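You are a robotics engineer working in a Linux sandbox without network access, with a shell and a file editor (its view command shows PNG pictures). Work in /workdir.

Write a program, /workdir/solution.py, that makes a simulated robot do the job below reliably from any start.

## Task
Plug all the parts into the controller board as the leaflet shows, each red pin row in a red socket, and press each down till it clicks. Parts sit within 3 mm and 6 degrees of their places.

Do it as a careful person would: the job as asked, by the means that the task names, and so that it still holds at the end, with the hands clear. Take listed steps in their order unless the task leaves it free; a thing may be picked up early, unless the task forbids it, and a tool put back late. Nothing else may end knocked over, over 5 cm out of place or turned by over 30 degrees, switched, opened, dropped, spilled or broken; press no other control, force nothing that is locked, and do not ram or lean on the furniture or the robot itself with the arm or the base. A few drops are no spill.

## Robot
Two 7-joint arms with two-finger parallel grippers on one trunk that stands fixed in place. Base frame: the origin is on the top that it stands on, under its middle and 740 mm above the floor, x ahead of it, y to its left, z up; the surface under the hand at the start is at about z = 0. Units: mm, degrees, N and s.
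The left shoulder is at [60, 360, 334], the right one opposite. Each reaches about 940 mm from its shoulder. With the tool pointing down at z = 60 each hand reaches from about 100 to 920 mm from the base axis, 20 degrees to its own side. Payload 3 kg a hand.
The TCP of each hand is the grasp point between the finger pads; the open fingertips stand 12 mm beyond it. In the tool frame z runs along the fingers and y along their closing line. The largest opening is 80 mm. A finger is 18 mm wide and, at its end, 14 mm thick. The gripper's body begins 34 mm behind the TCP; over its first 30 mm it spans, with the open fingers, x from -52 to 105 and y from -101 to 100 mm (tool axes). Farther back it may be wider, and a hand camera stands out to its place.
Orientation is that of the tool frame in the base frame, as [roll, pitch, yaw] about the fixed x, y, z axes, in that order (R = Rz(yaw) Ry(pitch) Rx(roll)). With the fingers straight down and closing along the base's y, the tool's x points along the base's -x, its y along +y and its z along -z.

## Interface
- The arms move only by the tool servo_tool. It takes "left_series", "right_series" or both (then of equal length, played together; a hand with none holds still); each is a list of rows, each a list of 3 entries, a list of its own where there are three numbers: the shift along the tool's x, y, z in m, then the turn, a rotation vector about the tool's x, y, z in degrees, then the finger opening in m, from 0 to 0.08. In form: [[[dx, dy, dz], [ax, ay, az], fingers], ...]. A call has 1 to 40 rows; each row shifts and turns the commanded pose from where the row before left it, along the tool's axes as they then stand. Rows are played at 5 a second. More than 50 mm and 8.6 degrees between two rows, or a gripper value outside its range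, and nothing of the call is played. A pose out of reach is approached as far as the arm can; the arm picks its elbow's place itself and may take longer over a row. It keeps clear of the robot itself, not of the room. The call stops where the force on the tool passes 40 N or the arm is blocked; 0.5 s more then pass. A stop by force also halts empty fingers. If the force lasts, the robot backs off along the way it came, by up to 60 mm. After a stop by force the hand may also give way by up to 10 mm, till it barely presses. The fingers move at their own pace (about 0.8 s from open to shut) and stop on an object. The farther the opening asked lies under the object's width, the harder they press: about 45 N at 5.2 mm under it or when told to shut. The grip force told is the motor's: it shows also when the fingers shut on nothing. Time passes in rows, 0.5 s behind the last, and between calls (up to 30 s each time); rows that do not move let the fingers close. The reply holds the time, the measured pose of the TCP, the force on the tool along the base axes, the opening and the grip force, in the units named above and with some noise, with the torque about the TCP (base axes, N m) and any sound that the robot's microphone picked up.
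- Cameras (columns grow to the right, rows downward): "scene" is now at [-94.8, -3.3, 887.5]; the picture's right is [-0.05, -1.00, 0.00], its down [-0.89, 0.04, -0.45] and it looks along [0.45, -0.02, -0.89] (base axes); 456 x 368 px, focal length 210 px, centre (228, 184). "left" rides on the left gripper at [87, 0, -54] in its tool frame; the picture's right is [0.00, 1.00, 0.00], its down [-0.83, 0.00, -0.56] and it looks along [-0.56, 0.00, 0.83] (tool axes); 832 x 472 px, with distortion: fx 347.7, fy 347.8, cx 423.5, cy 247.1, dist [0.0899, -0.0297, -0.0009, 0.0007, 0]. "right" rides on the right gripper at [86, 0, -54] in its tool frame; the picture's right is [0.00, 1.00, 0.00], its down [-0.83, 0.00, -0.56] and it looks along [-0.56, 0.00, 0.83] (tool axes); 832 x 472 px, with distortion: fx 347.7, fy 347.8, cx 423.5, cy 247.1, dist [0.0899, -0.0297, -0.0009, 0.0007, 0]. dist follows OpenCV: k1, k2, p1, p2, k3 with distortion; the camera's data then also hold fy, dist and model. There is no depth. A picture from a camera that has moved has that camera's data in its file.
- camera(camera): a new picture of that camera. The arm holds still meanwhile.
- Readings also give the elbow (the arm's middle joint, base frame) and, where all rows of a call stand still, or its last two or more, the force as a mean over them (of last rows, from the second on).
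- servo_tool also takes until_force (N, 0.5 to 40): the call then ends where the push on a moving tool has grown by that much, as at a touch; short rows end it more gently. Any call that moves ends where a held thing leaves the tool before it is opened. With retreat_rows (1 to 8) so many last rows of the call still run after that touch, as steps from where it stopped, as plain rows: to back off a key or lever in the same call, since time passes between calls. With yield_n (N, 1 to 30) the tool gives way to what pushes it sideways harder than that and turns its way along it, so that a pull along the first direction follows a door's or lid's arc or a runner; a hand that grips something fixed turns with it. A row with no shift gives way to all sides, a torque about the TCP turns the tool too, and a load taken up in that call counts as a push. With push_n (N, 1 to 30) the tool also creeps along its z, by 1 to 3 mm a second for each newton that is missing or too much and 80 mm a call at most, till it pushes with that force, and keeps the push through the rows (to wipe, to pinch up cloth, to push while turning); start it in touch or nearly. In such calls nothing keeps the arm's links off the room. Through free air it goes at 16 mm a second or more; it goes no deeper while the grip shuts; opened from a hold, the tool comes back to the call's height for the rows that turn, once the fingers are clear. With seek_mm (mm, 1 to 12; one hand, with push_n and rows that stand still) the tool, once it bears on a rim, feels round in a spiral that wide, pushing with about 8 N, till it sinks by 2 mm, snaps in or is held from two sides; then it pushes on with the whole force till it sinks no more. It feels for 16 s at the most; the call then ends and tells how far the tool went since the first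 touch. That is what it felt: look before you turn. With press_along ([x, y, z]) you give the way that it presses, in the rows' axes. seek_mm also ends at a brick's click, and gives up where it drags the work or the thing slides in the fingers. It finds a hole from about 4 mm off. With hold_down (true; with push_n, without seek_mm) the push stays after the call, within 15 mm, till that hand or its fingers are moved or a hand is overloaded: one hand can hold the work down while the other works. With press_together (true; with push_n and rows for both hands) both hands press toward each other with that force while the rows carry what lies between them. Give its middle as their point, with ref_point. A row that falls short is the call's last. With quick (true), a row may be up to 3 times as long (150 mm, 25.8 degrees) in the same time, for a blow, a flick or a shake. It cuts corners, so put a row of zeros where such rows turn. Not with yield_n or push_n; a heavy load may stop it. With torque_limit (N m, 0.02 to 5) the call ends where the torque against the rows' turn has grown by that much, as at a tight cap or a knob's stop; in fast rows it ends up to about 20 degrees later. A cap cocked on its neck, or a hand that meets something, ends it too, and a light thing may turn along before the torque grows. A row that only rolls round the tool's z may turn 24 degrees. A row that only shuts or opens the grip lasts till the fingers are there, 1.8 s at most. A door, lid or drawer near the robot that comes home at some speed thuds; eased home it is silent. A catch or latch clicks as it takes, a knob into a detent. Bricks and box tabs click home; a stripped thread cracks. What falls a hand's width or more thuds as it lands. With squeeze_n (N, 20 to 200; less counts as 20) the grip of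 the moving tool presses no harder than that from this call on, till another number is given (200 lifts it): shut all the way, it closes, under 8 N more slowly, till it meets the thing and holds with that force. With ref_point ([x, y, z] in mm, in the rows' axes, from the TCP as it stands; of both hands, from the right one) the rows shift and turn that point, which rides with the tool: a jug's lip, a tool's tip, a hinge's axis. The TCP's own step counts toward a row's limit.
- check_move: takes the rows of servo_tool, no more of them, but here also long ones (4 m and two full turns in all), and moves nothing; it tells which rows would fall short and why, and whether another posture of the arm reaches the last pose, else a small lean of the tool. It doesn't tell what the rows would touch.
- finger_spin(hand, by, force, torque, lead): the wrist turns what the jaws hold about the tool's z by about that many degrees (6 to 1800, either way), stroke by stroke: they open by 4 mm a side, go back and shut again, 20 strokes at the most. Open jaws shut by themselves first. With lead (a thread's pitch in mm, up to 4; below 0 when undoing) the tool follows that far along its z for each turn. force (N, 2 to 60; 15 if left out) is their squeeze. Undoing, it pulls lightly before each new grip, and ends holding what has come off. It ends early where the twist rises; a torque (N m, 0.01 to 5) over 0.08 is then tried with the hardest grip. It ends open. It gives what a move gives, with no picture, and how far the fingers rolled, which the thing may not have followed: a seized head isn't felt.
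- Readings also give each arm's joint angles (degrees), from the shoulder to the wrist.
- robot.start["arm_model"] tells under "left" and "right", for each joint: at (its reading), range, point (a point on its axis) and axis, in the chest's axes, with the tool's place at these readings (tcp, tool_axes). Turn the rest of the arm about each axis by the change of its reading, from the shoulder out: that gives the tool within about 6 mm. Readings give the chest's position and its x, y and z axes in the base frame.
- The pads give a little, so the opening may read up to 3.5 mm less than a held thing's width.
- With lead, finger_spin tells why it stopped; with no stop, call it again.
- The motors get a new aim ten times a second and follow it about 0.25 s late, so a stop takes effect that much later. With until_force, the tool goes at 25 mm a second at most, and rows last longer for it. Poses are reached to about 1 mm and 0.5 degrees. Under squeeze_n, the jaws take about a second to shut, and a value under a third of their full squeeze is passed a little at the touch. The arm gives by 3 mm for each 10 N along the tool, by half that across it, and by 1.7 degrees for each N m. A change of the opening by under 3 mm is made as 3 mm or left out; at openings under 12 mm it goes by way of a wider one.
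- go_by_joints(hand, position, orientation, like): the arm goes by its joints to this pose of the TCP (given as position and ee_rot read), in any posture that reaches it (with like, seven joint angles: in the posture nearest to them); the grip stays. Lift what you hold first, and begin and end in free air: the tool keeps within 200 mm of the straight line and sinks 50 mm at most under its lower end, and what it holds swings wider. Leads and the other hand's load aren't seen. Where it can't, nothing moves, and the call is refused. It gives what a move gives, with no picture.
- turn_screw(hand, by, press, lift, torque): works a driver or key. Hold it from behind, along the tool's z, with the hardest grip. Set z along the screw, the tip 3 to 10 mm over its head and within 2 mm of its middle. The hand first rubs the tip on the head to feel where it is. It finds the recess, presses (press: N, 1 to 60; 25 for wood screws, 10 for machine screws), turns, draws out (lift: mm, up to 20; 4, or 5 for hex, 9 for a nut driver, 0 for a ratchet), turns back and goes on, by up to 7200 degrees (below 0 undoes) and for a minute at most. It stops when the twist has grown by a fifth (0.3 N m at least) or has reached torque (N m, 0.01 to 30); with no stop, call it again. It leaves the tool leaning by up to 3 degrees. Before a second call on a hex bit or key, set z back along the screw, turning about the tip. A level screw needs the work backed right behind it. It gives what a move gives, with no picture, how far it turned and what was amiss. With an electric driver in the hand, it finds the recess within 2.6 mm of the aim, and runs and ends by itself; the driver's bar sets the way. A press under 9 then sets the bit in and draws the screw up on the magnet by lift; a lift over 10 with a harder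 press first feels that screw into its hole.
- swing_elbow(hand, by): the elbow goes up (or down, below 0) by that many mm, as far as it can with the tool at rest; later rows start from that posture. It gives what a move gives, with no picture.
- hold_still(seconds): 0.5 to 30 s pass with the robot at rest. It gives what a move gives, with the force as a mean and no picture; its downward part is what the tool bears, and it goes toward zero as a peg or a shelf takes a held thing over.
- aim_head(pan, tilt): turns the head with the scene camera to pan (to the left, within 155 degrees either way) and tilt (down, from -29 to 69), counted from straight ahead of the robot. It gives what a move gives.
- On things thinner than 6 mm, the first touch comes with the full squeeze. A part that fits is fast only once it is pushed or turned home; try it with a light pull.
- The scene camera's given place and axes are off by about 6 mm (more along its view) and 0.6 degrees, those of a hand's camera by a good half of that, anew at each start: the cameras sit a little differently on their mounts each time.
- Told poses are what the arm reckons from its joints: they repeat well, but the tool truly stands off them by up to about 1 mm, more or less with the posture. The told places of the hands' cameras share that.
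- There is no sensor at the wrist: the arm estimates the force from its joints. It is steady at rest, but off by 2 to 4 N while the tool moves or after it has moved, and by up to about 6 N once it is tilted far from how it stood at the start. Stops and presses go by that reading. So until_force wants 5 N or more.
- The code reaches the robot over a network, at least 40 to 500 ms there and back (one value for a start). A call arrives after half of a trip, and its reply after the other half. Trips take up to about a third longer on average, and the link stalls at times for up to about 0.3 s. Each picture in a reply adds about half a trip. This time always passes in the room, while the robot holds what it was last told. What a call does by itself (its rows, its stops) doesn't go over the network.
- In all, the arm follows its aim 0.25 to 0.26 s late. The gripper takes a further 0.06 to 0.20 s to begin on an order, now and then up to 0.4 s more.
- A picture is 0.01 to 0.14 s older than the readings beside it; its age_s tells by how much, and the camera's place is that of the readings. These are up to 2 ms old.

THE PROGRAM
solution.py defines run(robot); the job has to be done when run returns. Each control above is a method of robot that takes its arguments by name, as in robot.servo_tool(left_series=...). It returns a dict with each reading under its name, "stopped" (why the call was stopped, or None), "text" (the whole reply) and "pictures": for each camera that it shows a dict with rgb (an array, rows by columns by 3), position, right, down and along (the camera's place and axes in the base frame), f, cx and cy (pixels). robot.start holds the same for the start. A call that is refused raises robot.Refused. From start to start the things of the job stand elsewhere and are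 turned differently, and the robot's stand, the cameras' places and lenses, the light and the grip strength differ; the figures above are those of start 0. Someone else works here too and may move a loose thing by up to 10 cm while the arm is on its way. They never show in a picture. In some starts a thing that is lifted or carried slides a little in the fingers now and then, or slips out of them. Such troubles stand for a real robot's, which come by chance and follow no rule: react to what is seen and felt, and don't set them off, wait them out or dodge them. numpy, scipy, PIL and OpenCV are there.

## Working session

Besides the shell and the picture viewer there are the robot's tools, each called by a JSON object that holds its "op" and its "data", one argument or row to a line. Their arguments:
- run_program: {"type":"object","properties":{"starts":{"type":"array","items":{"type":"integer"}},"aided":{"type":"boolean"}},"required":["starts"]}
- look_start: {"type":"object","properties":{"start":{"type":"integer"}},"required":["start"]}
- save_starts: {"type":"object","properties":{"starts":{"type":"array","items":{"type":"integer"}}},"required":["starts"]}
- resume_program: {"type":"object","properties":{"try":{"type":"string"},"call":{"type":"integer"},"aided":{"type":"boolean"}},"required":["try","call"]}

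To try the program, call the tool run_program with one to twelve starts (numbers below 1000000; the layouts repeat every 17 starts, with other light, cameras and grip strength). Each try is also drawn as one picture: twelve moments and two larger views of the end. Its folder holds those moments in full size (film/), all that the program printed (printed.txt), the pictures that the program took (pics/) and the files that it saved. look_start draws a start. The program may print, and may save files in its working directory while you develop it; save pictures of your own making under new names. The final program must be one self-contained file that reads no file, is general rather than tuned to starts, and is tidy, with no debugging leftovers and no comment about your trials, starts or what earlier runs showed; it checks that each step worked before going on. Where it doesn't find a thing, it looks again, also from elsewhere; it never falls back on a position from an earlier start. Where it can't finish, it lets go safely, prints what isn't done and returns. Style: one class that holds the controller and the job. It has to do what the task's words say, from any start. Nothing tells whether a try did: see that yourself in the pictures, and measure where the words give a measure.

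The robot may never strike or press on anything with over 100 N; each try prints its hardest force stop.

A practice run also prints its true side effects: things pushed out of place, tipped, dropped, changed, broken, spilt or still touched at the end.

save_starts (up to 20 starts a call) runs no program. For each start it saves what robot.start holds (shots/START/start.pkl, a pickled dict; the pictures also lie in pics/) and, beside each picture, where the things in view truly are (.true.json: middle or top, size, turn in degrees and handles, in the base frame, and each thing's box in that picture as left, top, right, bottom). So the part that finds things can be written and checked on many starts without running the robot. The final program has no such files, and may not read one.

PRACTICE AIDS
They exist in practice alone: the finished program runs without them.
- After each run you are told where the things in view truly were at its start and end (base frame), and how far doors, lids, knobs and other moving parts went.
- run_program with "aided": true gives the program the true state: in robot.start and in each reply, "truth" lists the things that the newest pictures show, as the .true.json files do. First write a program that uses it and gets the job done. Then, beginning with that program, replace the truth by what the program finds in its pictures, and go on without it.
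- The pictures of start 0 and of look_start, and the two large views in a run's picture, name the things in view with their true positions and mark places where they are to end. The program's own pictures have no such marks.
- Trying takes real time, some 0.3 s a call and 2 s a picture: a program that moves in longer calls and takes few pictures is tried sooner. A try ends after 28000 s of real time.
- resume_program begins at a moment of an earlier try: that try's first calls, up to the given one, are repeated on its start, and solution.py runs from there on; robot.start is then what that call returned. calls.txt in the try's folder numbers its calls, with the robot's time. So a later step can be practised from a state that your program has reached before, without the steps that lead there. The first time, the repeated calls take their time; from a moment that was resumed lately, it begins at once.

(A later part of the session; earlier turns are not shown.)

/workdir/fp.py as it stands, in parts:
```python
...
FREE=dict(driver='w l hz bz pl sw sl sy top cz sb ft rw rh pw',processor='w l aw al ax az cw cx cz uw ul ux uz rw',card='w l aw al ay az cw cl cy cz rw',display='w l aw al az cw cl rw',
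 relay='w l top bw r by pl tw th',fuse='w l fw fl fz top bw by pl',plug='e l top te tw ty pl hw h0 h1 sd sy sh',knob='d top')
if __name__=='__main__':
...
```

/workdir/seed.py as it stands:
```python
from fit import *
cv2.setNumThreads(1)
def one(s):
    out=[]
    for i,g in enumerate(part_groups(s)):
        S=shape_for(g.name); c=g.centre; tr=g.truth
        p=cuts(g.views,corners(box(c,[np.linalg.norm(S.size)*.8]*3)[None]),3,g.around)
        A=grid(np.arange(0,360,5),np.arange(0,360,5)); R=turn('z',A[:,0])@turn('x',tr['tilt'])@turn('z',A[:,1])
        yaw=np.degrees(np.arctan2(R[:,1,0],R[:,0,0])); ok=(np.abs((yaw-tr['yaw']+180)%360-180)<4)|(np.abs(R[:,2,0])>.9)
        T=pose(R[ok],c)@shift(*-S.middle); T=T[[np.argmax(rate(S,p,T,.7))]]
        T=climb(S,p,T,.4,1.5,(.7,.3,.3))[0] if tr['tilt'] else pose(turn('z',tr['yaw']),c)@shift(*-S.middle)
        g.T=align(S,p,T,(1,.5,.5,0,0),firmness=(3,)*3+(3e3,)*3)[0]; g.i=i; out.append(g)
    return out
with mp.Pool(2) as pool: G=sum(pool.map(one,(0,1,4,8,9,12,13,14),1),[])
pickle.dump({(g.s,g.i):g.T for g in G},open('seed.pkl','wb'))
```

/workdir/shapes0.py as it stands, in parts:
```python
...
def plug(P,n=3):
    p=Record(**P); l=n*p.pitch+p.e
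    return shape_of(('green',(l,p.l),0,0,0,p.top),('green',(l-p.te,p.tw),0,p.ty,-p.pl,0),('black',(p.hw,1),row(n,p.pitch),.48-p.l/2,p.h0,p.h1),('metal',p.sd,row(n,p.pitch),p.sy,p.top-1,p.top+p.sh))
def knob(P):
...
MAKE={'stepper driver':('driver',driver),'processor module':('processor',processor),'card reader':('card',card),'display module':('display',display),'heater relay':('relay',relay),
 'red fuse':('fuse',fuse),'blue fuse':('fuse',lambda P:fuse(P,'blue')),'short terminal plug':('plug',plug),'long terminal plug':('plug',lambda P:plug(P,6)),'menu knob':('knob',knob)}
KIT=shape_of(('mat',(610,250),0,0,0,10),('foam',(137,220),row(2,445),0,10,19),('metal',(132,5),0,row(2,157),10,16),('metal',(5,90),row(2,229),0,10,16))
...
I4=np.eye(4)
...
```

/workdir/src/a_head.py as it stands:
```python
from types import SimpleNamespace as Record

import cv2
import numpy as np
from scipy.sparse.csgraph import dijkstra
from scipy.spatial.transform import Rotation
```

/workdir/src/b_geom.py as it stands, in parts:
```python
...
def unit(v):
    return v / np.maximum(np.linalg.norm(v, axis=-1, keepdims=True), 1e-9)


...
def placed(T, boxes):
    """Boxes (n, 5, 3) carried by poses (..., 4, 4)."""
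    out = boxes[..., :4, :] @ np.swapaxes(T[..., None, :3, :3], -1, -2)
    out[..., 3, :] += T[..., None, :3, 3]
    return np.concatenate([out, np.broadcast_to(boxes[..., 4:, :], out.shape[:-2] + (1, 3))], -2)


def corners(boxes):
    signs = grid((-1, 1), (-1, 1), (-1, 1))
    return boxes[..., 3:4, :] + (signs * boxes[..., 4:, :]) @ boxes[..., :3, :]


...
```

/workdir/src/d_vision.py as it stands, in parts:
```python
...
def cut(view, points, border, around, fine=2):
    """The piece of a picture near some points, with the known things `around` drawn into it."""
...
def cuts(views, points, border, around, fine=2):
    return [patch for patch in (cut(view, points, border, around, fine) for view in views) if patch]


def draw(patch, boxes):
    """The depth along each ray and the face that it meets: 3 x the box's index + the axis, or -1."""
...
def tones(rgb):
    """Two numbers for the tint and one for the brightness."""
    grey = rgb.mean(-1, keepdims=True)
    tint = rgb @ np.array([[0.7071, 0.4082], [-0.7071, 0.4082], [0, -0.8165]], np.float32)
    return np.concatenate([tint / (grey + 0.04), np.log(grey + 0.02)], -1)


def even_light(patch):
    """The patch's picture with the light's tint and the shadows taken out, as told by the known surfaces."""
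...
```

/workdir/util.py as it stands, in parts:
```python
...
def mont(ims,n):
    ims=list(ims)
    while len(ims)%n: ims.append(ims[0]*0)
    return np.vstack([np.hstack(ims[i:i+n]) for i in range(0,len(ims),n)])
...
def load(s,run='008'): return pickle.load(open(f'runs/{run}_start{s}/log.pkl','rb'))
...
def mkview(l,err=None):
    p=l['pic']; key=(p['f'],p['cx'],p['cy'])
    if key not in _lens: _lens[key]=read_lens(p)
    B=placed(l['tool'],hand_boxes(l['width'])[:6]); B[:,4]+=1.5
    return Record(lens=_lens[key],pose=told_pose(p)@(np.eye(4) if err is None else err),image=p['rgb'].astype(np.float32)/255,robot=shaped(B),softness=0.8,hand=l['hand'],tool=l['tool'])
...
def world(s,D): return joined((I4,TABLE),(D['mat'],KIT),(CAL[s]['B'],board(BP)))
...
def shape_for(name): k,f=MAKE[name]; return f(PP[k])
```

View /workdir/pics/t.png

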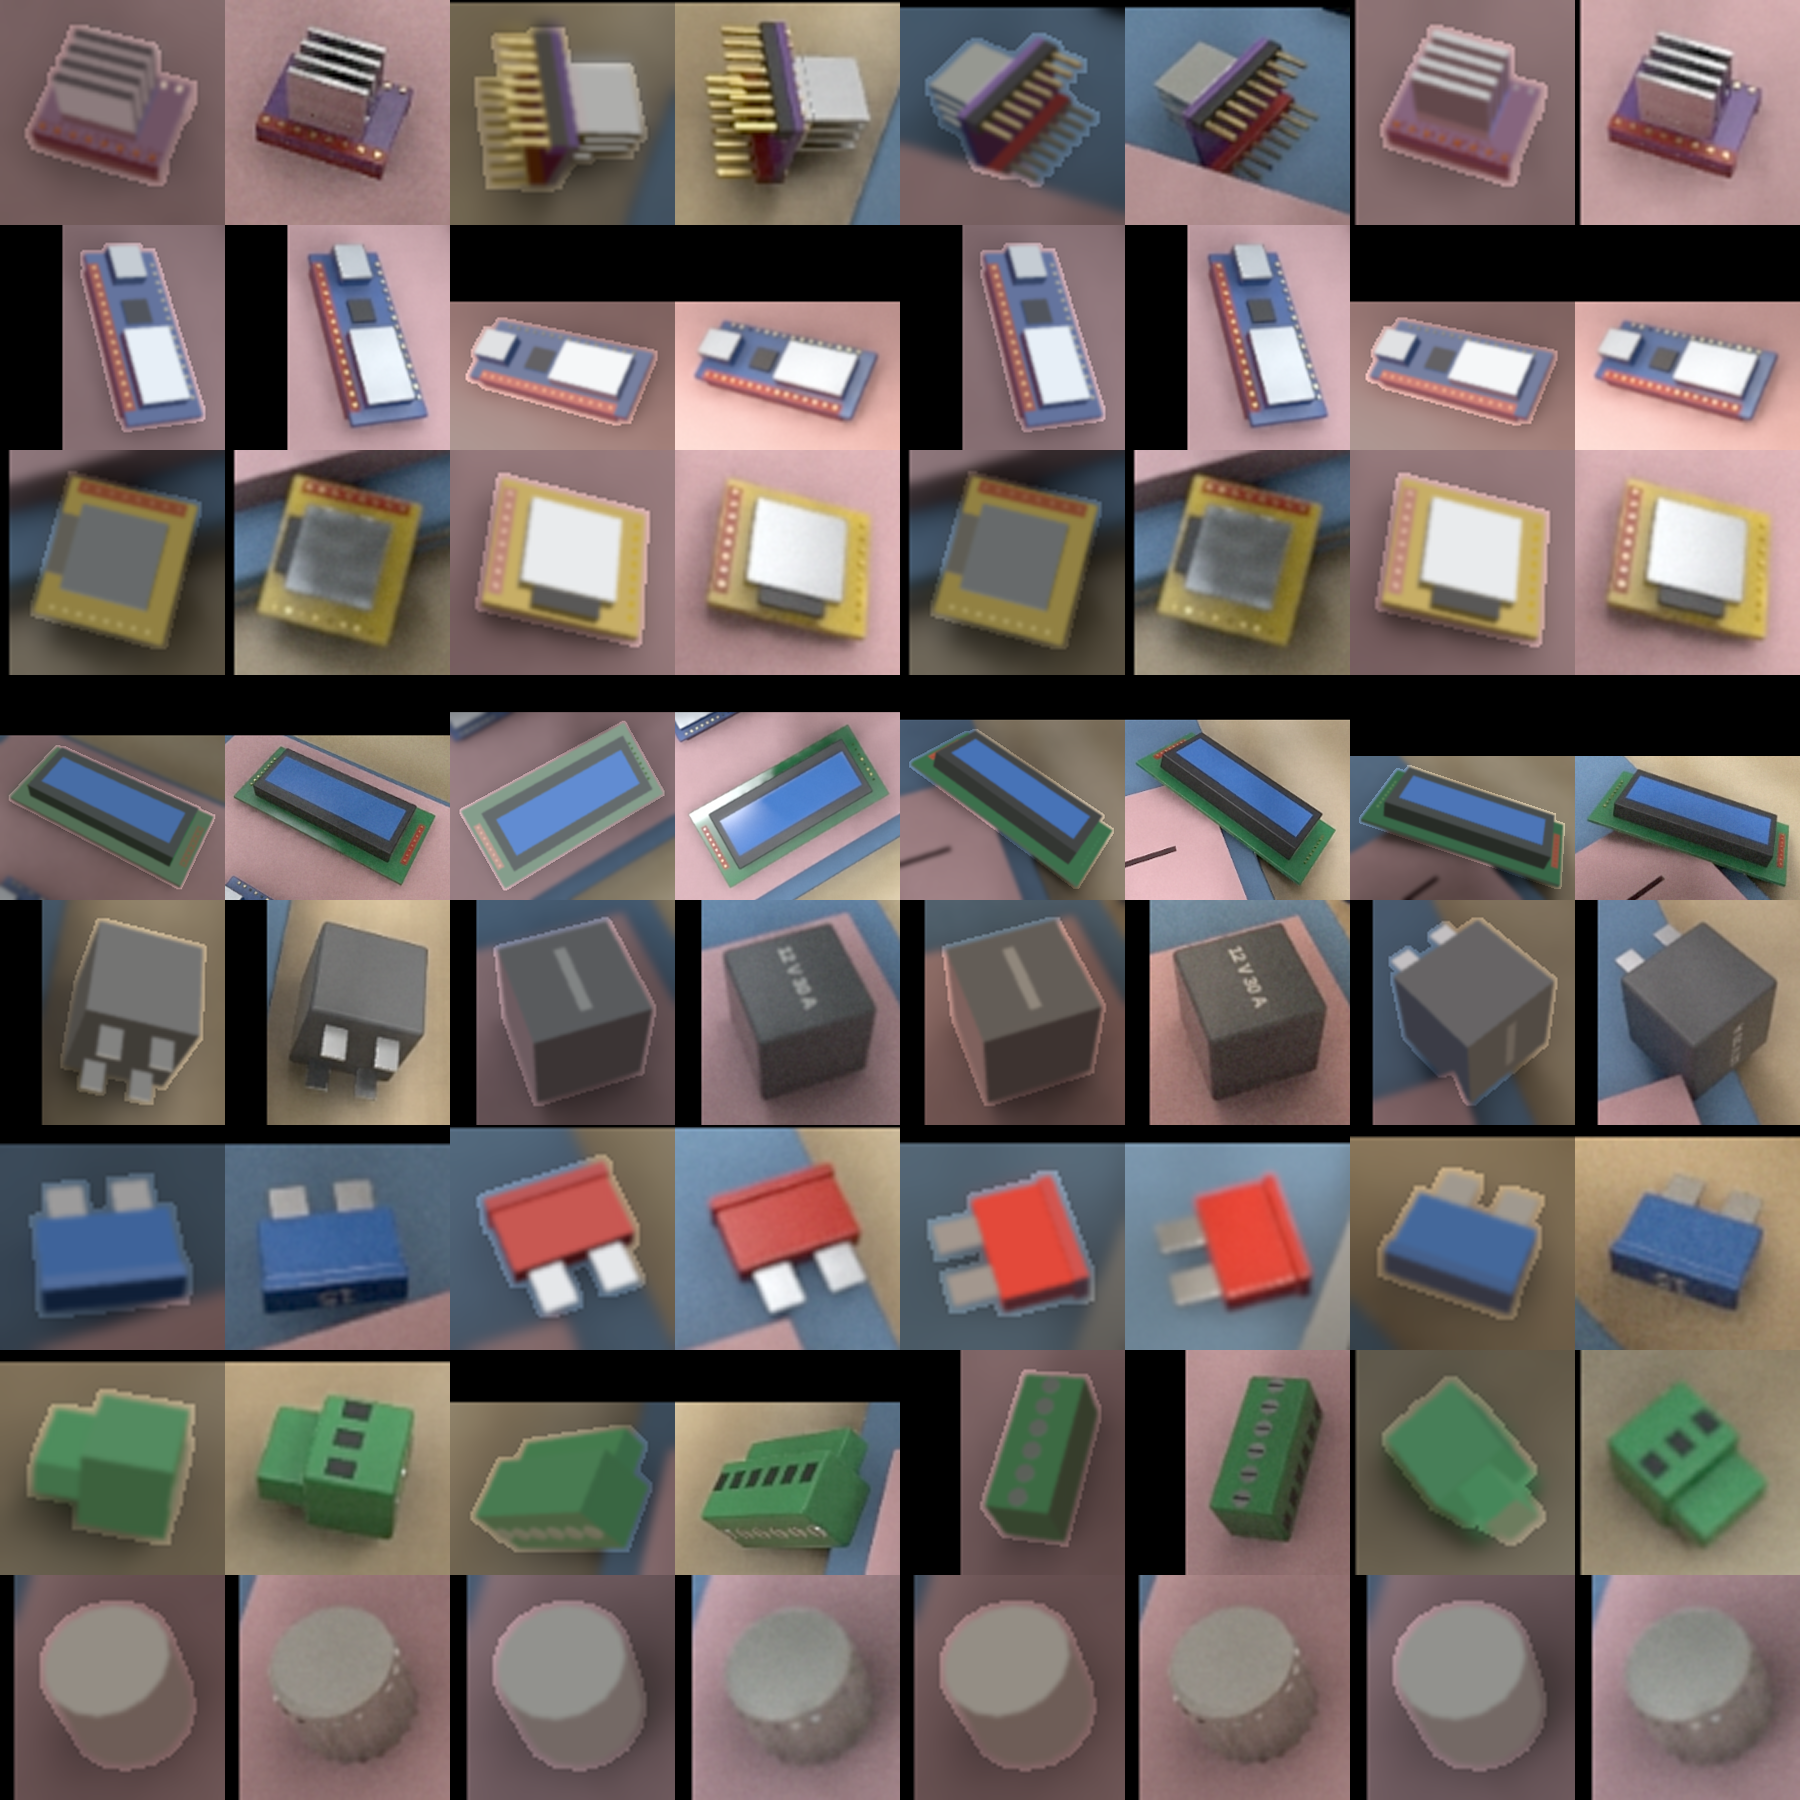

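```bash
cd /workdir && export OMP_NUM_THREADS=1 OPENBLAS_NUM_THREADS=1
sed -i "s/('black',(p.hw,1),row(n,p.pitch),.48-p.l\/2,p.h0,p.h1)/('black',(p.hw,p.l+.1),row(n,p.pitch),0,p.h0,p.h1)/" shapes0.py
python3 - <<'E'
import pickle
P=pickle.load(open('pp.pkl','rb')); P['plug'].update(ty=0,sy=0); P['card'].update(az=6.5,cz=6.2,ay=0); P['driver'].update(rh=.1,sy=0); pickle.dump(P,open('pp.pkl','wb'))
import json,glob
from collections import Counter
c=Counter()
for f in glob.glob('shots/*/pics/*scene*.true.json')+glob.glob('shots/*/*scene*.true.json'):
    d=json.load(open(f)); d=d if isinstance(d,list) else d.get('things',d)
    for t in d:
        if 'knob' in t['name']: c[t['yaw'],t['tilt'],t['foot_top_z'][0]]+=1
print(c)
E
python3 seed.py; sed -i "s/plug='e l top te tw ty pl hw h0 h1 sd sy sh'/plug='e l top te tw pl hw h0 h1 sd sh'/" fp.py; python3 fp.py plug driver
cat > col.py <<'E'
from fp import *
import collections
A=collections.defaultdict(list); names=list(COLOUR)
def take(p,S,T,tag):
    ev=even_light(p); B=placed(T,S.boxes); d,f=draw(p,B); f=np.where(d<p.hidden-.3,f,-1)[::2,::2]
    col=np.where(f>=0,S.colour[f//3],-1); up=np.abs(B[f//3,f%3,2])
    for k in np.unique(col[col>=0]):
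        m=cv2.erode((col==k).astype(np.uint8),np.ones((2,2) if names[k]=='gold' else (3,3),np.uint8))>0
        for nm,mm in (('up',m&(up>.7)),('side',m&(up<=.7))):
            if mm.sum()>5: x=ev[mm]; A[names[k],tag,nm].append(x[np.random.randint(len(x),size=60)])
for g in G:
    S=shape_for(g.name)
    for p in cuts(g.views,corners(placed(g.T,S.boxes)),12,g.around): take(p,S,g.T,MAKE[g.name][0])
for s in CAL:
    D=load(s); W=world(s,D)
    for l in D['log']:
        if l['kind']=='part': continue
        v=mkview(l,CAL[s][l['hand']]); p=cut(v,corners(placed(D['mat'],KIT.boxes)),30,W); 
        take_=p.hidden.copy(); ev=even_light(p); d,f=draw(p,W.boxes); p.hidden=np.where(p.expected==ANY,0,1e9); take(p,W,I4,'world')
pickle.dump(dict(A),open('col.pkl','wb'))
for k in sorted(A):
    x=np.vstack(A[k]); t=tones(x); m=np.median(t,0); c,s=unit(m[:2]); o=(t-m)@np.array([[c,-s,0],[s,c,0],[0,0,1]])
    print(*k,len(A[k]),np.round(np.median(x,0)*255).astype(int),np.round(m,2),np.round(np.percentile(np.abs(o),70,axis=0),2))
E
python3 col.py
```

```text
Counter()
moved 9 stepper driver [191.0, 461.0, 9.0] [151.0, 508.0, 9.0]
moved 9 stepper driver [191.0, 461.0, 9.0] [151.0, 508.0, 9.0]
plug 0 0.4227 max step 0.27
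plug 5 0.4233 max step 0.04
plug e=-0.1(0.02) l=12.65(0.01) top=12.56(0.01) te=1.89(0.04) tw=5.52(0.03) pl=7.16(0.02) hw=3.03(0.02) h0=2.68(0.02) h1=6.64(0.02) sd=3.54(0.01) sh=1.04(0.02)
  off [[0.1, -0.6, -0.9], [-0.2, -1.4, -0.0], [0.4, -0.1, 0.8], [0.4, 0.5, 0.9], [1.1, 0.4, 0.3]] size [14.9 12.8 20.8]
driver 0 0.4523 max step 0.03
driver 5 0.4533 max step 0.06
driver w=15.03(0.03) l=20.45(0.02) hz=2.65(0.01) bz=4.25(0.01) pl=5.74(0.02) sw=9.46(0.02) sl=11.99(0.01) sy=0.1(0.01) top=16.22(0.01) cz=4.71(0.02) sb=7.44(0.03) ft=1.45(0.01) rw=3.29(0.02) rh=0.15(0.01) pw=0.84(0.01)
  off [[-0.7, -1.0, 0.6], [-0.4, -1.4, -0.7], [-0.2, -0.2, 0.7], [-0.6, -0.1, 0.6], [-0.2, -0.8, 0.3]] size [15.6 20.4 22. ]
moved 9 stepper driver [191.0, 461.0, 9.0] [151.0, 508.0, 9.0]
black card side 1 [96 80 48] [ 0.14  0.37 -1.18] [0.09 0.02 0.11]
black card up 4 [85 82 76] [ 0.03  0.02 -1.08] [0.08 0.07 0.2 ]
black display side 6 [49 52 46] [-0.01  0.07 -1.53] [0.04 0.05 0.21]
black display up 9 [77 79 77] [ 0.02  0.01 -1.11] [0.03 0.04 0.27]
black driver side 9 [49 39 39] [ 0.1   0.14 -1.66] [0.16 0.07 0.46]
black driver up 18 [70 67 65] [ 0.05  0.05 -1.25] [0.1  0.06 0.28]
black plug side 4 [64 55 45] [ 0.11  0.19 -1.48] [0.07 0.11 0.18]
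black plug up 7 [72 78 70] [-0.03  0.08 -1.17] [0.05 0.06 0.35]
black processor up 4 [80 77 82] [ 0.02 -0.01 -1.11] [0.02 0.06 0.1 ]
black world side 76 [14 24 15] [-0.21  0.1  -2.43] [0.17 0.08 0.47]
black world up 73 [46 47 44] [-0.01  0.04 -1.6 ] [0.04 0.05 0.45]
blue display up 9 [ 70 126 221] [-0.27 -0.64 -0.57] [0.09 0.03 0.13]
blue fuse side 6 [ 62  79 130] [-0.11 -0.44 -0.98] [0.33 0.12 0.32]
blue fuse up 6 [ 66 131 238] [-0.28 -0.69 -0.54] [0.14 0.03 0.18]
blue world side 66 [12 46 65] [-0.44 -0.58 -1.69] [0.15 0.12 0.31]
blue world up 65 [ 74 120 180] [-0.24 -0.5  -0.67] [0.11 0.05 0.24]
foam world side 49 [100  84  94] [ 0.16  0.02 -0.94] [0.07 0.06 0.25]
foam world up 80 [226 163 169] [ 0.23  0.11 -0.29] [0.01 0.01 0.04]
gold card up 3 [218 148  73] [ 0.28  0.54 -0.52] [0.16 0.19 0.2 ]
gold display side 1 [56 93 41] [-0.36  0.37 -1.32] [0.15 0.12 0.34]
gold display up 6 [173 112  74] [-0.01  0.21 -0.85] [0.18 0.49 0.35]
gold driver side 13 [132 101  60] [ 0.17  0.47 -0.93] [0.18 0.05 0.46]
gold driver up 24 [172 134  93] [ 0.16  0.35 -0.64] [0.24 0.1  0.41]
gold processor up 4 [183 136 142] [ 0.12  0.03 -0.49] [0.34 0.28 0.26]
green plug side 20 [ 87 136  78] [-0.35  0.22 -0.88] [0.15 0.11 0.28]
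green plug up 23 [ 95 183 105] [-0.42  0.19 -0.65] [0.11 0.04 0.23]
green world side 67 [18 68 30] [-0.72  0.22 -1.76] [0.16 0.04 0.42]
green world up 67 [ 86 165 100] [-0.45  0.17 -0.74] [0.12 0.02 0.26]
mat world up 80 [ 93 131 170] [-0.19 -0.34 -0.63] [0.01 0.01 0.03]
metal card side 1 [178 151 102] [ 0.13  0.37 -0.56] [0.12 0.01 0.22]
metal card up 4 [195 194 191] [ 0.01  0.   -0.25] [0.02 0.02 0.34]
metal driver side 20 [142 124 121] [ 0.05  0.03 -0.63] [0.14 0.1  0.4 ]
metal driver up 21 [207 206 198] [ 0.02  0.03 -0.19] [0.05 0.03 0.46]
metal fuse up 15 [193 199 203] [-0.02 -0.03 -0.23] [0.05 0.02 0.28]
metal plug side 3 [149 160 114] [-0.02  0.25 -0.57] [0.19 0.1  0.16]
metal plug up 10 [139 144 119] [ 0.02  0.02 -0.6 ] [0.17 0.11 0.38]
metal processor side 4 [ 98  99 124] [-0.01 -0.16 -0.82] [0.14 0.07 0.51]
metal processor up 4 [230 225 231] [ 0.02 -0.   -0.08] [0.02 0.05 0.38]
metal relay side 3 [184 179 173] [ 0.03  0.1  -0.33] [0.14 0.02 0.25]
metal relay up 8 [195 195 194] [ 0.03  0.03 -0.24] [0.07 0.03 0.38]
metal world side 80 [80 88 91] [-0.01  0.02 -1.03] [0.11 0.19 0.52]
metal world up 80 [179 185 189] [-0.02 -0.02 -0.3 ] [0.03 0.01 0.06]
navy processor side 2 [ 96  91 132] [ 0.02 -0.28 -0.83] [0.02 0.02 0.08]
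navy processor up 4 [ 82  97 157] [-0.1  -0.44 -0.79] [0.17 0.04 0.22]
pcb display side 3 [ 71 100  71] [-0.26  0.14 -1.08] [0.15 0.13 0.11]
pcb display up 9 [ 81 130  89] [-0.31  0.09 -0.91] [0.23 0.05 0.3 ]
pcb world up 80 [ 42 111  64] [-0.53  0.1  -1.2 ] [0.18 0.03 0.19]
ply world side 42 [83 78 64] [ 0.05  0.16 -1.16] [0.16 0.03 0.95]
ply world up 80 [197 172 127] [ 0.1   0.27 -0.4 ] [0.02 0.01 0.06]
purple driver side 16 [79 57 81] [ 0.22 -0.15 -1.17] [0.16 0.22 0.39]
purple driver up 19 [129  91 158] [ 0.2  -0.26 -0.66] [0.08 0.03 0.18]
red card up 4 [206  83  56] [ 0.7   0.57 -0.77] [0.23 0.05 0.2 ]
red display up 8 [169 101  70] [ 0.41  0.34 -0.84] [0.35 0.08 0.32]
red driver side 10 [112  39  45] [ 0.72  0.4  -1.28] [0.22 0.15 0.36]
red driver up 18 [129  52  52] [ 0.62  0.44 -1.11] [0.25 0.1  0.4 ]
red fuse side 11 [132  44  44] [ 0.73  0.39 -1.13] [0.34 0.1  0.31]
red fuse up 11 [231  57  47] [ 1.01  0.65 -0.78] [0.19 0.02 0.11]
red processor up 4 [185  84  71] [ 0.57  0.42 -0.76] [0.19 0.07 0.15]
red world side 73 [62 24 11] [ 0.64  0.59 -1.89] [0.26 0.11 0.35]
red world up 73 [158  68  57] [ 0.61  0.44 -0.94] [0.22 0.04 0.32]
slate relay side 8 [124 109 111] [ 0.1   0.07 -0.77] [0.1  0.07 0.27]
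slate relay up 8 [131 126 123] [ 0.02  0.01 -0.66] [0.04 0.04 0.21]
table world up 80 [200 171 123] [ 0.12  0.29 -0.41] [0.01 0.01 0.03]
white knob side 4 [193 151 148] [ 0.18  0.11 -0.41] [0.03 0.01 0.11]
white knob up 4 [267 245 239] [0.06 0.06 0.  ] [0.01 0.01 0.13]
yellow card side 1 [165 128  66] [ 0.2   0.56 -0.72] [0.11 0.02 0.2 ]
yellow card up 4 [243 196  74] [ 0.18  0.65 -0.35] [0.14 0.03 0.15]
```

```bash
cd /workdir && export OMP_NUM_THREADS=1 OPENBLAS_NUM_THREADS=1; python3 - <<'E'
s=open('col.py').read()
s=s.replace("    for k in np.unique(col[col>=0]):","""    if tag!='world':
        dist=cv2.distanceTransform((f<0).astype(np.uint8),cv2.DIST_L2,3); ex=p.expected[::2,::2]
        for k in range(3):
            m=(cv2.erode((ex==k).astype(np.uint8),np.ones((7,7),np.uint8))>0)&(dist>3)&(dist<3+5*p.scale)
            if m.sum()>50: x=ev[m]; A[names[k],'near','up'].append(x[np.random.randint(len(x),size=200)])
    for k in np.unique(col[col>=0]):""")
s=s[:s.index('for k in sorted(A)')]
open('col.py','w').write(s)
E
python3 col.py
cat > col2.py <<'E'
from fit import *
from scipy.optimize import minimize
from scipy.ndimage import gaussian_filter
A=pickle.load(open('col.pkl','rb'))
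LOW,STEP,BINS=np.array([-1.2,-1.2,-3.6],np.float32),np.array([.03,.03,.15],np.float32),(90,72,28)
def tone_bins(rgb): return np.ravel_multi_index(np.moveaxis(((tones(rgb)-LOW)/STEP).astype(int),-1,0),BINS,mode='clip')
def likelihood(paint,gloss,shading,stray,sides,count=20000):
    random=np.random.default_rng(0); side=random.random((count,1))<sides
    ground=GROUND[random.integers(0,4,count)]
    tint=(ground/ground.mean(1,keepdims=True))**(side*random.random((count,1)))*np.exp(stray*random.laplace(size=(count,3)))
    light=np.exp(shading*random.laplace(size=(count,1))-side*random.random((count,1)))
    rgb=(paint**2.2+gloss**2.2*random.exponential(size=(count,1))**1.5)**(1/2.2)*light*tint
    H=np.bincount(tone_bins(rgb),minlength=np.prod(BINS)).reshape(BINS).astype(np.float32)
    return np.log(gaussian_filter(H,0.5+8*stray,truncate=3).ravel()/(count*STEP.prod())+.005)
GROUND=np.array([(200,171,123),(93,131,170),(226,163,169),(42,111,64)])/255
def one(name):
    ks=[k for k in A if k[0]==name]; X=[np.vstack(A[k]) for k in ks]
    w=[min(len(A[k]),10)*(0.5 if k[2]=='side' else 1)*(0.08 if k[2]=='side' and name in('foam','ply','mat','table') else 1)*(.4 if k[1]=='world' and name not in('ply','pcb') else 1) for k in ks]; B=[tone_bins(x) for x in X]
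    up=np.vstack([x for x,k in zip(X,ks) if k[2]=='up']); m=np.median(up,0)
    f=lambda z:(lambda L:-np.average([L[b].mean() for b in B],weights=w))(likelihood(np.exp(z[:3]),*np.exp(z[3:6]),1/(1+np.exp(-z[6])),8000))
    z0=np.r_[np.log(m*.95),np.log([.12,.15,.03]),-1]; z=z0
    for r in range(2): o=minimize(f,z,method='Nelder-Mead',options=dict(maxfev=350,initial_simplex=np.vstack([z,z+np.diag([.1,.1,.1,.5,.5,.5,1])]))); z=o.x
    return f"{name}=({', '.join(str(int(round(v))) for v in np.exp(z[:3])*255)}, {np.exp(z[3]):.2f}, {np.exp(z[4]):.2f}, {np.exp(z[5]):.3f}, {1/(1+np.exp(-z[6])):.2f})  {-o.fun:.2f}"
with mp.Pool(2) as p: print('\n'.join(p.map(one,list(COLOURS),1)))
E
time python3 col2.py
```

```text
moved 9 stepper driver [191.0, 461.0, 9.0] [151.0, 508.0, 9.0]
table=(195, 165, 118, 0.10, 0.02, 0.001, 0.04)  5.66
mat=(89, 127, 166, 0.12, 0.02, 0.001, 0.06)  4.64
foam=(226, 163, 169, 0.03, 0.03, 0.000, 0.06)  6.28
ply=(191, 168, 121, 0.17, 0.02, 0.000, 0.07)  5.39
pcb=(29, 106, 57, 0.30, 0.06, 0.022, 0.14)  2.07
green=(78, 168, 91, 0.28, 0.09, 0.028, 0.29)  1.64
red=(194, 49, 33, 0.28, 0.02, 0.090, 0.51)  0.27
blue=(55, 120, 216, 0.29, 0.05, 0.024, 0.31)  1.60
navy=(69, 95, 163, 0.36, 0.07, 0.018, 0.53)  1.83
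purple=(122, 81, 151, 0.27, 0.03, 0.031, 0.39)  1.62
yellow=(255, 203, 54, 0.31, 0.11, 0.007, 0.09)  2.78
gold=(173, 123, 67, 0.37, 0.06, 0.129, 0.43)  -0.44
black=(55, 53, 49, 0.19, 0.20, 0.047, 0.23)  1.32
slate=(126, 122, 121, 0.25, 0.09, 0.019, 0.35)  2.74
metal=(178, 177, 176, 0.39, 0.23, 0.026, 0.27)  1.95
white=(267, 244, 236, 0.29, 0.10, 0.002, 0.38)  4.17
real	0m16.887s
user	0m26.507s
sys	0m5.984s
```

```bash
cd /workdir && df -h . | tail -1; du -sh runs; ls runs/009_start1; ls runs/009_start1/pics | head -8; ls runs/009_start1/pics | wc -l; grep -c camera runs/009_start1/calls.txt; head -12 runs/009_start1/calls.txt | cut -c1-200; cat runs/009_start1/pics/000_left.json; cat build.py; sed -n 1,87p e3.py | cut -c1-220 | sed -n 20,80p; ls shots/0 shots/0/pics; python3 - <<'E'
import pickle,numpy as np
for s in range(17):
    d=pickle.load(open(f'shots/{s}/start.pkl','rb')); print(s,np.round(d['left_position']),np.round(d['right_position']),d['head pan, tilt'],list(d['pictures']))
print(d.keys(), d['pictures']['scene'].keys())
E
```

```text
/dev/vda        252G  2.4G   79G   3% /
860M	runs
calls.txt
dbg.txt
film
film.png
log.pkl
pics
printed.txt
solution.py
000_left.json
000_left.png
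000_right.json
000_right.png
000_scene.json
000_scene.png
003_left.json
003_left.png
70
32
1 1.4 s servo_tool
2 3.2 s go_by_joints
3 3.3 s camera
4 5.3 s go_by_joints
5 5.4 s camera
6 7.0 s servo_tool
7 8.3 s go_by_joints
8 8.4 s camera
9 10.0 s go_by_joints
10 10.1 s camera
11 11.3 s servo_tool
12 14.6 s go_by_joints
{"position": [472.0, 403.3, 376.1], "right": [-0.0011, 1.0, 0.0006], "down": [0.8266, 0.0006, 0.5628], "along": [0.5628, 0.0011, -0.8266], "f": 347.7, "cx": 423.5, "cy": 247.1, "fy": 347.8, "dist": [0.0899, -0.0297, -0.0009, 0.0007, 0], "model": "radial", "age_s": 0.035}import sys
parts=sys.argv[1:]
src=''
for p in parts:
    src+=open(p).read().rstrip('\n')+'\n\n\n'
open('solution.py','w').write(src.rstrip('\n')+'\n')
compile(src,'solution.py','exec')
        t=s.reading['time']
        if not s.travel(h,q[k]): print('no way',h,np.round(s.joints(h)),np.round(q[k]),s.reading['stopped']); return
        if np.abs(s.joints(h)-q[k]).max()>5: print('other posture',np.round(q[k]),s.joints(h))
        return s.snap(h,target=target,**tag)

SPEC={'stepper driver':(6,90,9,4.8,[(-79.5,45),(-44,45),(-8.5,45),(27,45)]),
 'card':(6,0,24,.8,[(-13,5.3)]),'processor':(6,0,18,.8,[(-68,5.3)]),'display':(6,0,36,.8,[(-50,-39)]),
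 'heater relay':(7,0,26,9,[(78.5,45)]),'red fuse':(6.5,90,6,1.5,[(23,5)]),'blue fuse':(6.5,90,6,1.5,[(52,5)]),
 'short':(7,0,13,2,[(86.5,5),(86.5,-42.5)]),'long':(7,0,13,2,[(49.5,-42.5)]),'knob':(0,90,19,3,[(11,-42.5)])}
def run(robot):
    s=Dev(robot); s.log=[]; t0=time.time(); out=open('dbg.txt','w')
    def note(*a): print(*a,file=out,flush=True)
    tr=robot.start['truth']; N={t['name']:t for t in tr}
    L=N['controller leaflet']; s.leaflet=pose(turn('z',L['yaw']),L['centre'][:2]+[0])
    c=np.array(N['yellow duster']['centre'])+[-180,472,0] if 'yellow duster' in N else np.array(N['controller board']['centre'])
    s.mat=M=pose(turn('z',-90),[c[0],c[1],0])
    for h in HANDS:
        sd=SIDE[h]; s.fingers(h,0)
        s.view(h,carry(M,(-230*sd,50,10)),250,0,85,kind='survey')
        s.view(h,carry(M,(-230*sd,-50,10)),250,-60*sd,85,kind='survey')
    tr=s.log[-1]['truth']; B=[t for t in tr if t['name']=='controller board'][0]
    s.mat=M=pose(turn('z',B['yaw']),B['centre'][:2]+[0])
    tr=[t for t in tr if max(t.get('size',[999]))<90]
    for t in tr: note(t)
    k=int(robot.start['left_position'][0]*10+robot.start['right_position'][1]*10)
    off=np.array(OFF)
    def rep(tag,h,goal):
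        r=s.reading; d=(inverse(M)@s.tool(h))[:3,3]-(inverse(M)@goal)[:3,3]
        txt=[l for l in r['text'].split('\n') if not l.startswith(('left_','right_','chest','head','time','left j','right j','truth'))]
        note(f'  {tag} t={r["time"]:.1f} d={np.round(d,1)} F={r[h+"_force"]} w={s.width(h)} g={r[h+"_grasp_force"]} stop={r["stopped"]} {txt}'[:600])
    for key,(pin,ax,w,tip,places) in SPEC.items():
        for t in tr:
            if key not in t['name'] or t['tilt']>1: continue
            h='left' if t['centre'][1]>c[1] else 'right'
            P=pose(turn('z',t['yaw']),t['centre'][:2]+[t['foot_top_z'][0]+pin])
            xy=places.pop(0); S=M@shift(xy[0],xy[1],30.5 if key!='knob' else 31)
            G=np.array([pose(turn('z',ax+a)@DOWN,(0,0,tip+TIP)) for a in (0,180)])
            q1,c1=s.postures(h,shift(z=70)@P@G,s.load(h,w+12),s.scenery())
            q2,c2=s.postures(h,shift(z=50)@S@G,s.load(h,w+12),s.scenery())
            i=np.argmin(c1+c2); note(t['name'],h,np.round(c1,1),np.round(c2,1))
            if not np.isfinite(c1[i]+c2[i]): continue
            G=G[i]; s.fingers(h,w+12)
            if not s.travel(h,q1[i]): note('no way'); continue
            s.glide(h,shift(z=25)@P@G); s.snap(h,kind='pre',name=t['name'],P=P)
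            s.glide(h,P@G,pace=8); s.settle(h,P@G); rep('down',h,P@G)
            s.fingers(h,0); rep('shut',h,P@G)
            s.glide(h,shift(z=12)@P@G,pace=3); rep('lift',h,P@G)
            s.glide(h,shift(z=70)@P@G); s.snap(h,kind='held',name=t['name'],G=G)
            q2,c2=s.postures(h,(shift(z=50)@S@G)[None],s.load(h),s.scenery())
            if not s.travel(h,q2[0]): note('no way 2'); continue
            A=M@shift(*off)@inverse(M)@S@G
            s.glide(h,shift(z=16 if key=='knob' else 11)@A); s.settle(h,shift(z=16 if key=='knob' else 11)@A); s.snap(h,kind='over',name=t['name'],G=G,S=S); rep('over',h,S@G)
            s.glide(h,shift(z=-3)@A,pace=1.5,until_force=6); rep('touch',h,S@G)
            s.snap(h,kind='touch',name=t['name'],G=G,S=S)
            d=(s.tool(h)-S@G)[2,3]
            if d>4.5:
                s.glide(h,rest=10,push_n=25,seek_mm=3); rep('seek',h,S@G)
            for n in (12,20,30):
                s.glide(h,rest=6,push_n=n); rep(f'push{n}',h,S@G)
                if 'click' in s.reading['text']: break
            s.snap(h,kind='pushed',name=t['name'],G=G,S=S)
shots/0:
pics
start.pkl

shots/0/pics:
000_left.json
000_left.png
000_left.true.json
000_right.json
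000_right.png
000_right.true.json
000_scene.json
000_scene.png
000_scene.true.json
0 [540. 330. 317.] [ 648. -223.  296.] [-2.8, 63.4] ['scene', 'right', 'left']
1 [559. 404. 322.] [ 548. -119.  269.] [-2.5, 63.9] ['scene', 'right', 'left']
2 [608. 188. 309.] [ 584. -296.  302.] [-5.1, 62.0] ['scene', 'right', 'left']
3 [570. 265. 352.] [ 482. -249.  287.] [-1.2, 64.7] ['scene', 'right', 'left']
4 [383. 446. 261.] [639. -43. 314.] [6.4, 64.7] ['scene', 'right', 'left']
5 [519. 426. 258.] [529. -38. 291.] [1.9, 66.2] ['scene', 'right', 'left']
6 [497. 331. 322.] [634. -97. 323.] [-2.4, 61.5] ['scene', 'right', 'left']
7 [580. 333. 317.] [ 613. -146.  286.] [8.8, 58.9] ['scene', 'right', 'left']
8 [461. 318. 292.] [ 560. -138.  280.] [10.7, 63.1] ['scene', 'right', 'left']
9 [394. 568. 323.] [566.   4. 326.] [7.0, 58.4] ['scene', 'right', 'left']
10 [494. 466. 355.] [478. -84. 283.] [6.0, 67.4] ['scene', 'right', 'left']
11 [492. 174. 350.] [ 530. -177.  254.] [-9.2, 59.5] ['scene', 'right', 'left']
12 [456. 265. 298.] [653. -83. 296.] [10.7, 65.0] ['scene', 'right', 'left']
13 [470. 367. 332.] [ 516. -144.  299.] [4.2, 58.2] ['scene', 'right', 'left']Traceback (most recent call last):
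  File "<stdin>", line 3, in <module>
KeyError: 'head pan, tilt'
```

```bash
cd /workdir && python3 - <<'E'
import pickle,numpy as np,cv2
from util import mont
ims=[]
for s in range(17):
    d=pickle.load(open(f'shots/{s}/start.pkl','rb')); p=d['pictures']['scene']
    if s>=13: print(s,np.round(d['left_position']),np.round(d['right_position']),d.get('head pan, tilt'),p['position'],p['along'],[k for k in d if 'left' not in k and 'right' not in k])
    if s in (2,4,5,7,9,10,11,14,15): ims.append(p['rgb'][...,::-1])
cv2.imwrite('pics/t.png',mont(ims,3))
d=pickle.load(open(f'shots/14/start.pkl','rb')); print(d['text'][:1500])
E
```

```text
13 [470. 367. 332.] [ 516. -144.  299.] [4.2, 58.2] [-88.4   5.2 893.8] [ 0.5262  0.0382 -0.8495] ['stopped', 'text', 'time', 'chest position', 'chest axes', 'head pan, tilt', 'pictures', 'arm_model']
14 [657.  -8. 293.] [ 424. -504.  358.] None [-1327.8 -2723.7  1520.4] [ 0.0632  0.5827 -0.8102] ['stopped', 'text', 'time', 'chest position', 'chest axes', 'pictures', 'arm_model']
15 [458. 322. 328.] [ 508. -116.  265.] [-4.6, 64.5] [-96.4  -5.1 886.2] [ 0.4286 -0.034  -0.9029] ['stopped', 'text', 'time', 'chest position', 'chest axes', 'head pan, tilt', 'pictures', 'arm_model']
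16 [454. 263. 308.] [ 473. -107.  262.] [0.8, 61.0] [-91.7   1.  890.2] [ 0.4843  0.0072 -0.8749] ['stopped', 'text', 'time', 'chest position', 'chest axes', 'head pan, tilt', 'pictures', 'arm_model']
time: 0.0
left_position: [657.3, -7.6, 293.4]
left_ee_rot: [-180.0, 0.0, -179.9]
left_force: [0.0, 0.0, 0.0]
left_torque: [0.0, 0.0, 0.0]
left_width: 80.1
left_grasp_force: 0.0
left_joint angles: [28.1, 29.4, 4.5, 82.9, -2.4, 67.8, 33.0]
left_elbow: [256.9, 248.0, 569.1]
right_position: [423.7, -504.1, 357.6]
right_ee_rot: [-180.0, -0.1, -179.9]
right_force: [0.0, 0.0, 0.0]
right_torque: [0.0, 0.0, 0.0]
right_width: 80.1
right_grasp_force: 0.1
right_joint angles: [-21.0, -28.8, -0.6, 143.5, -0.4, 65.3, -21.4]
right_elbow: [-14.9, -332.1, 650.9]
chest position: [0.1, 0.2, 334.1]
chest axes: [[1.0, 0.0004, 0.0], [-0.0004, 1.0, 0.0], [0.0, 0.0, 1.0]]
```

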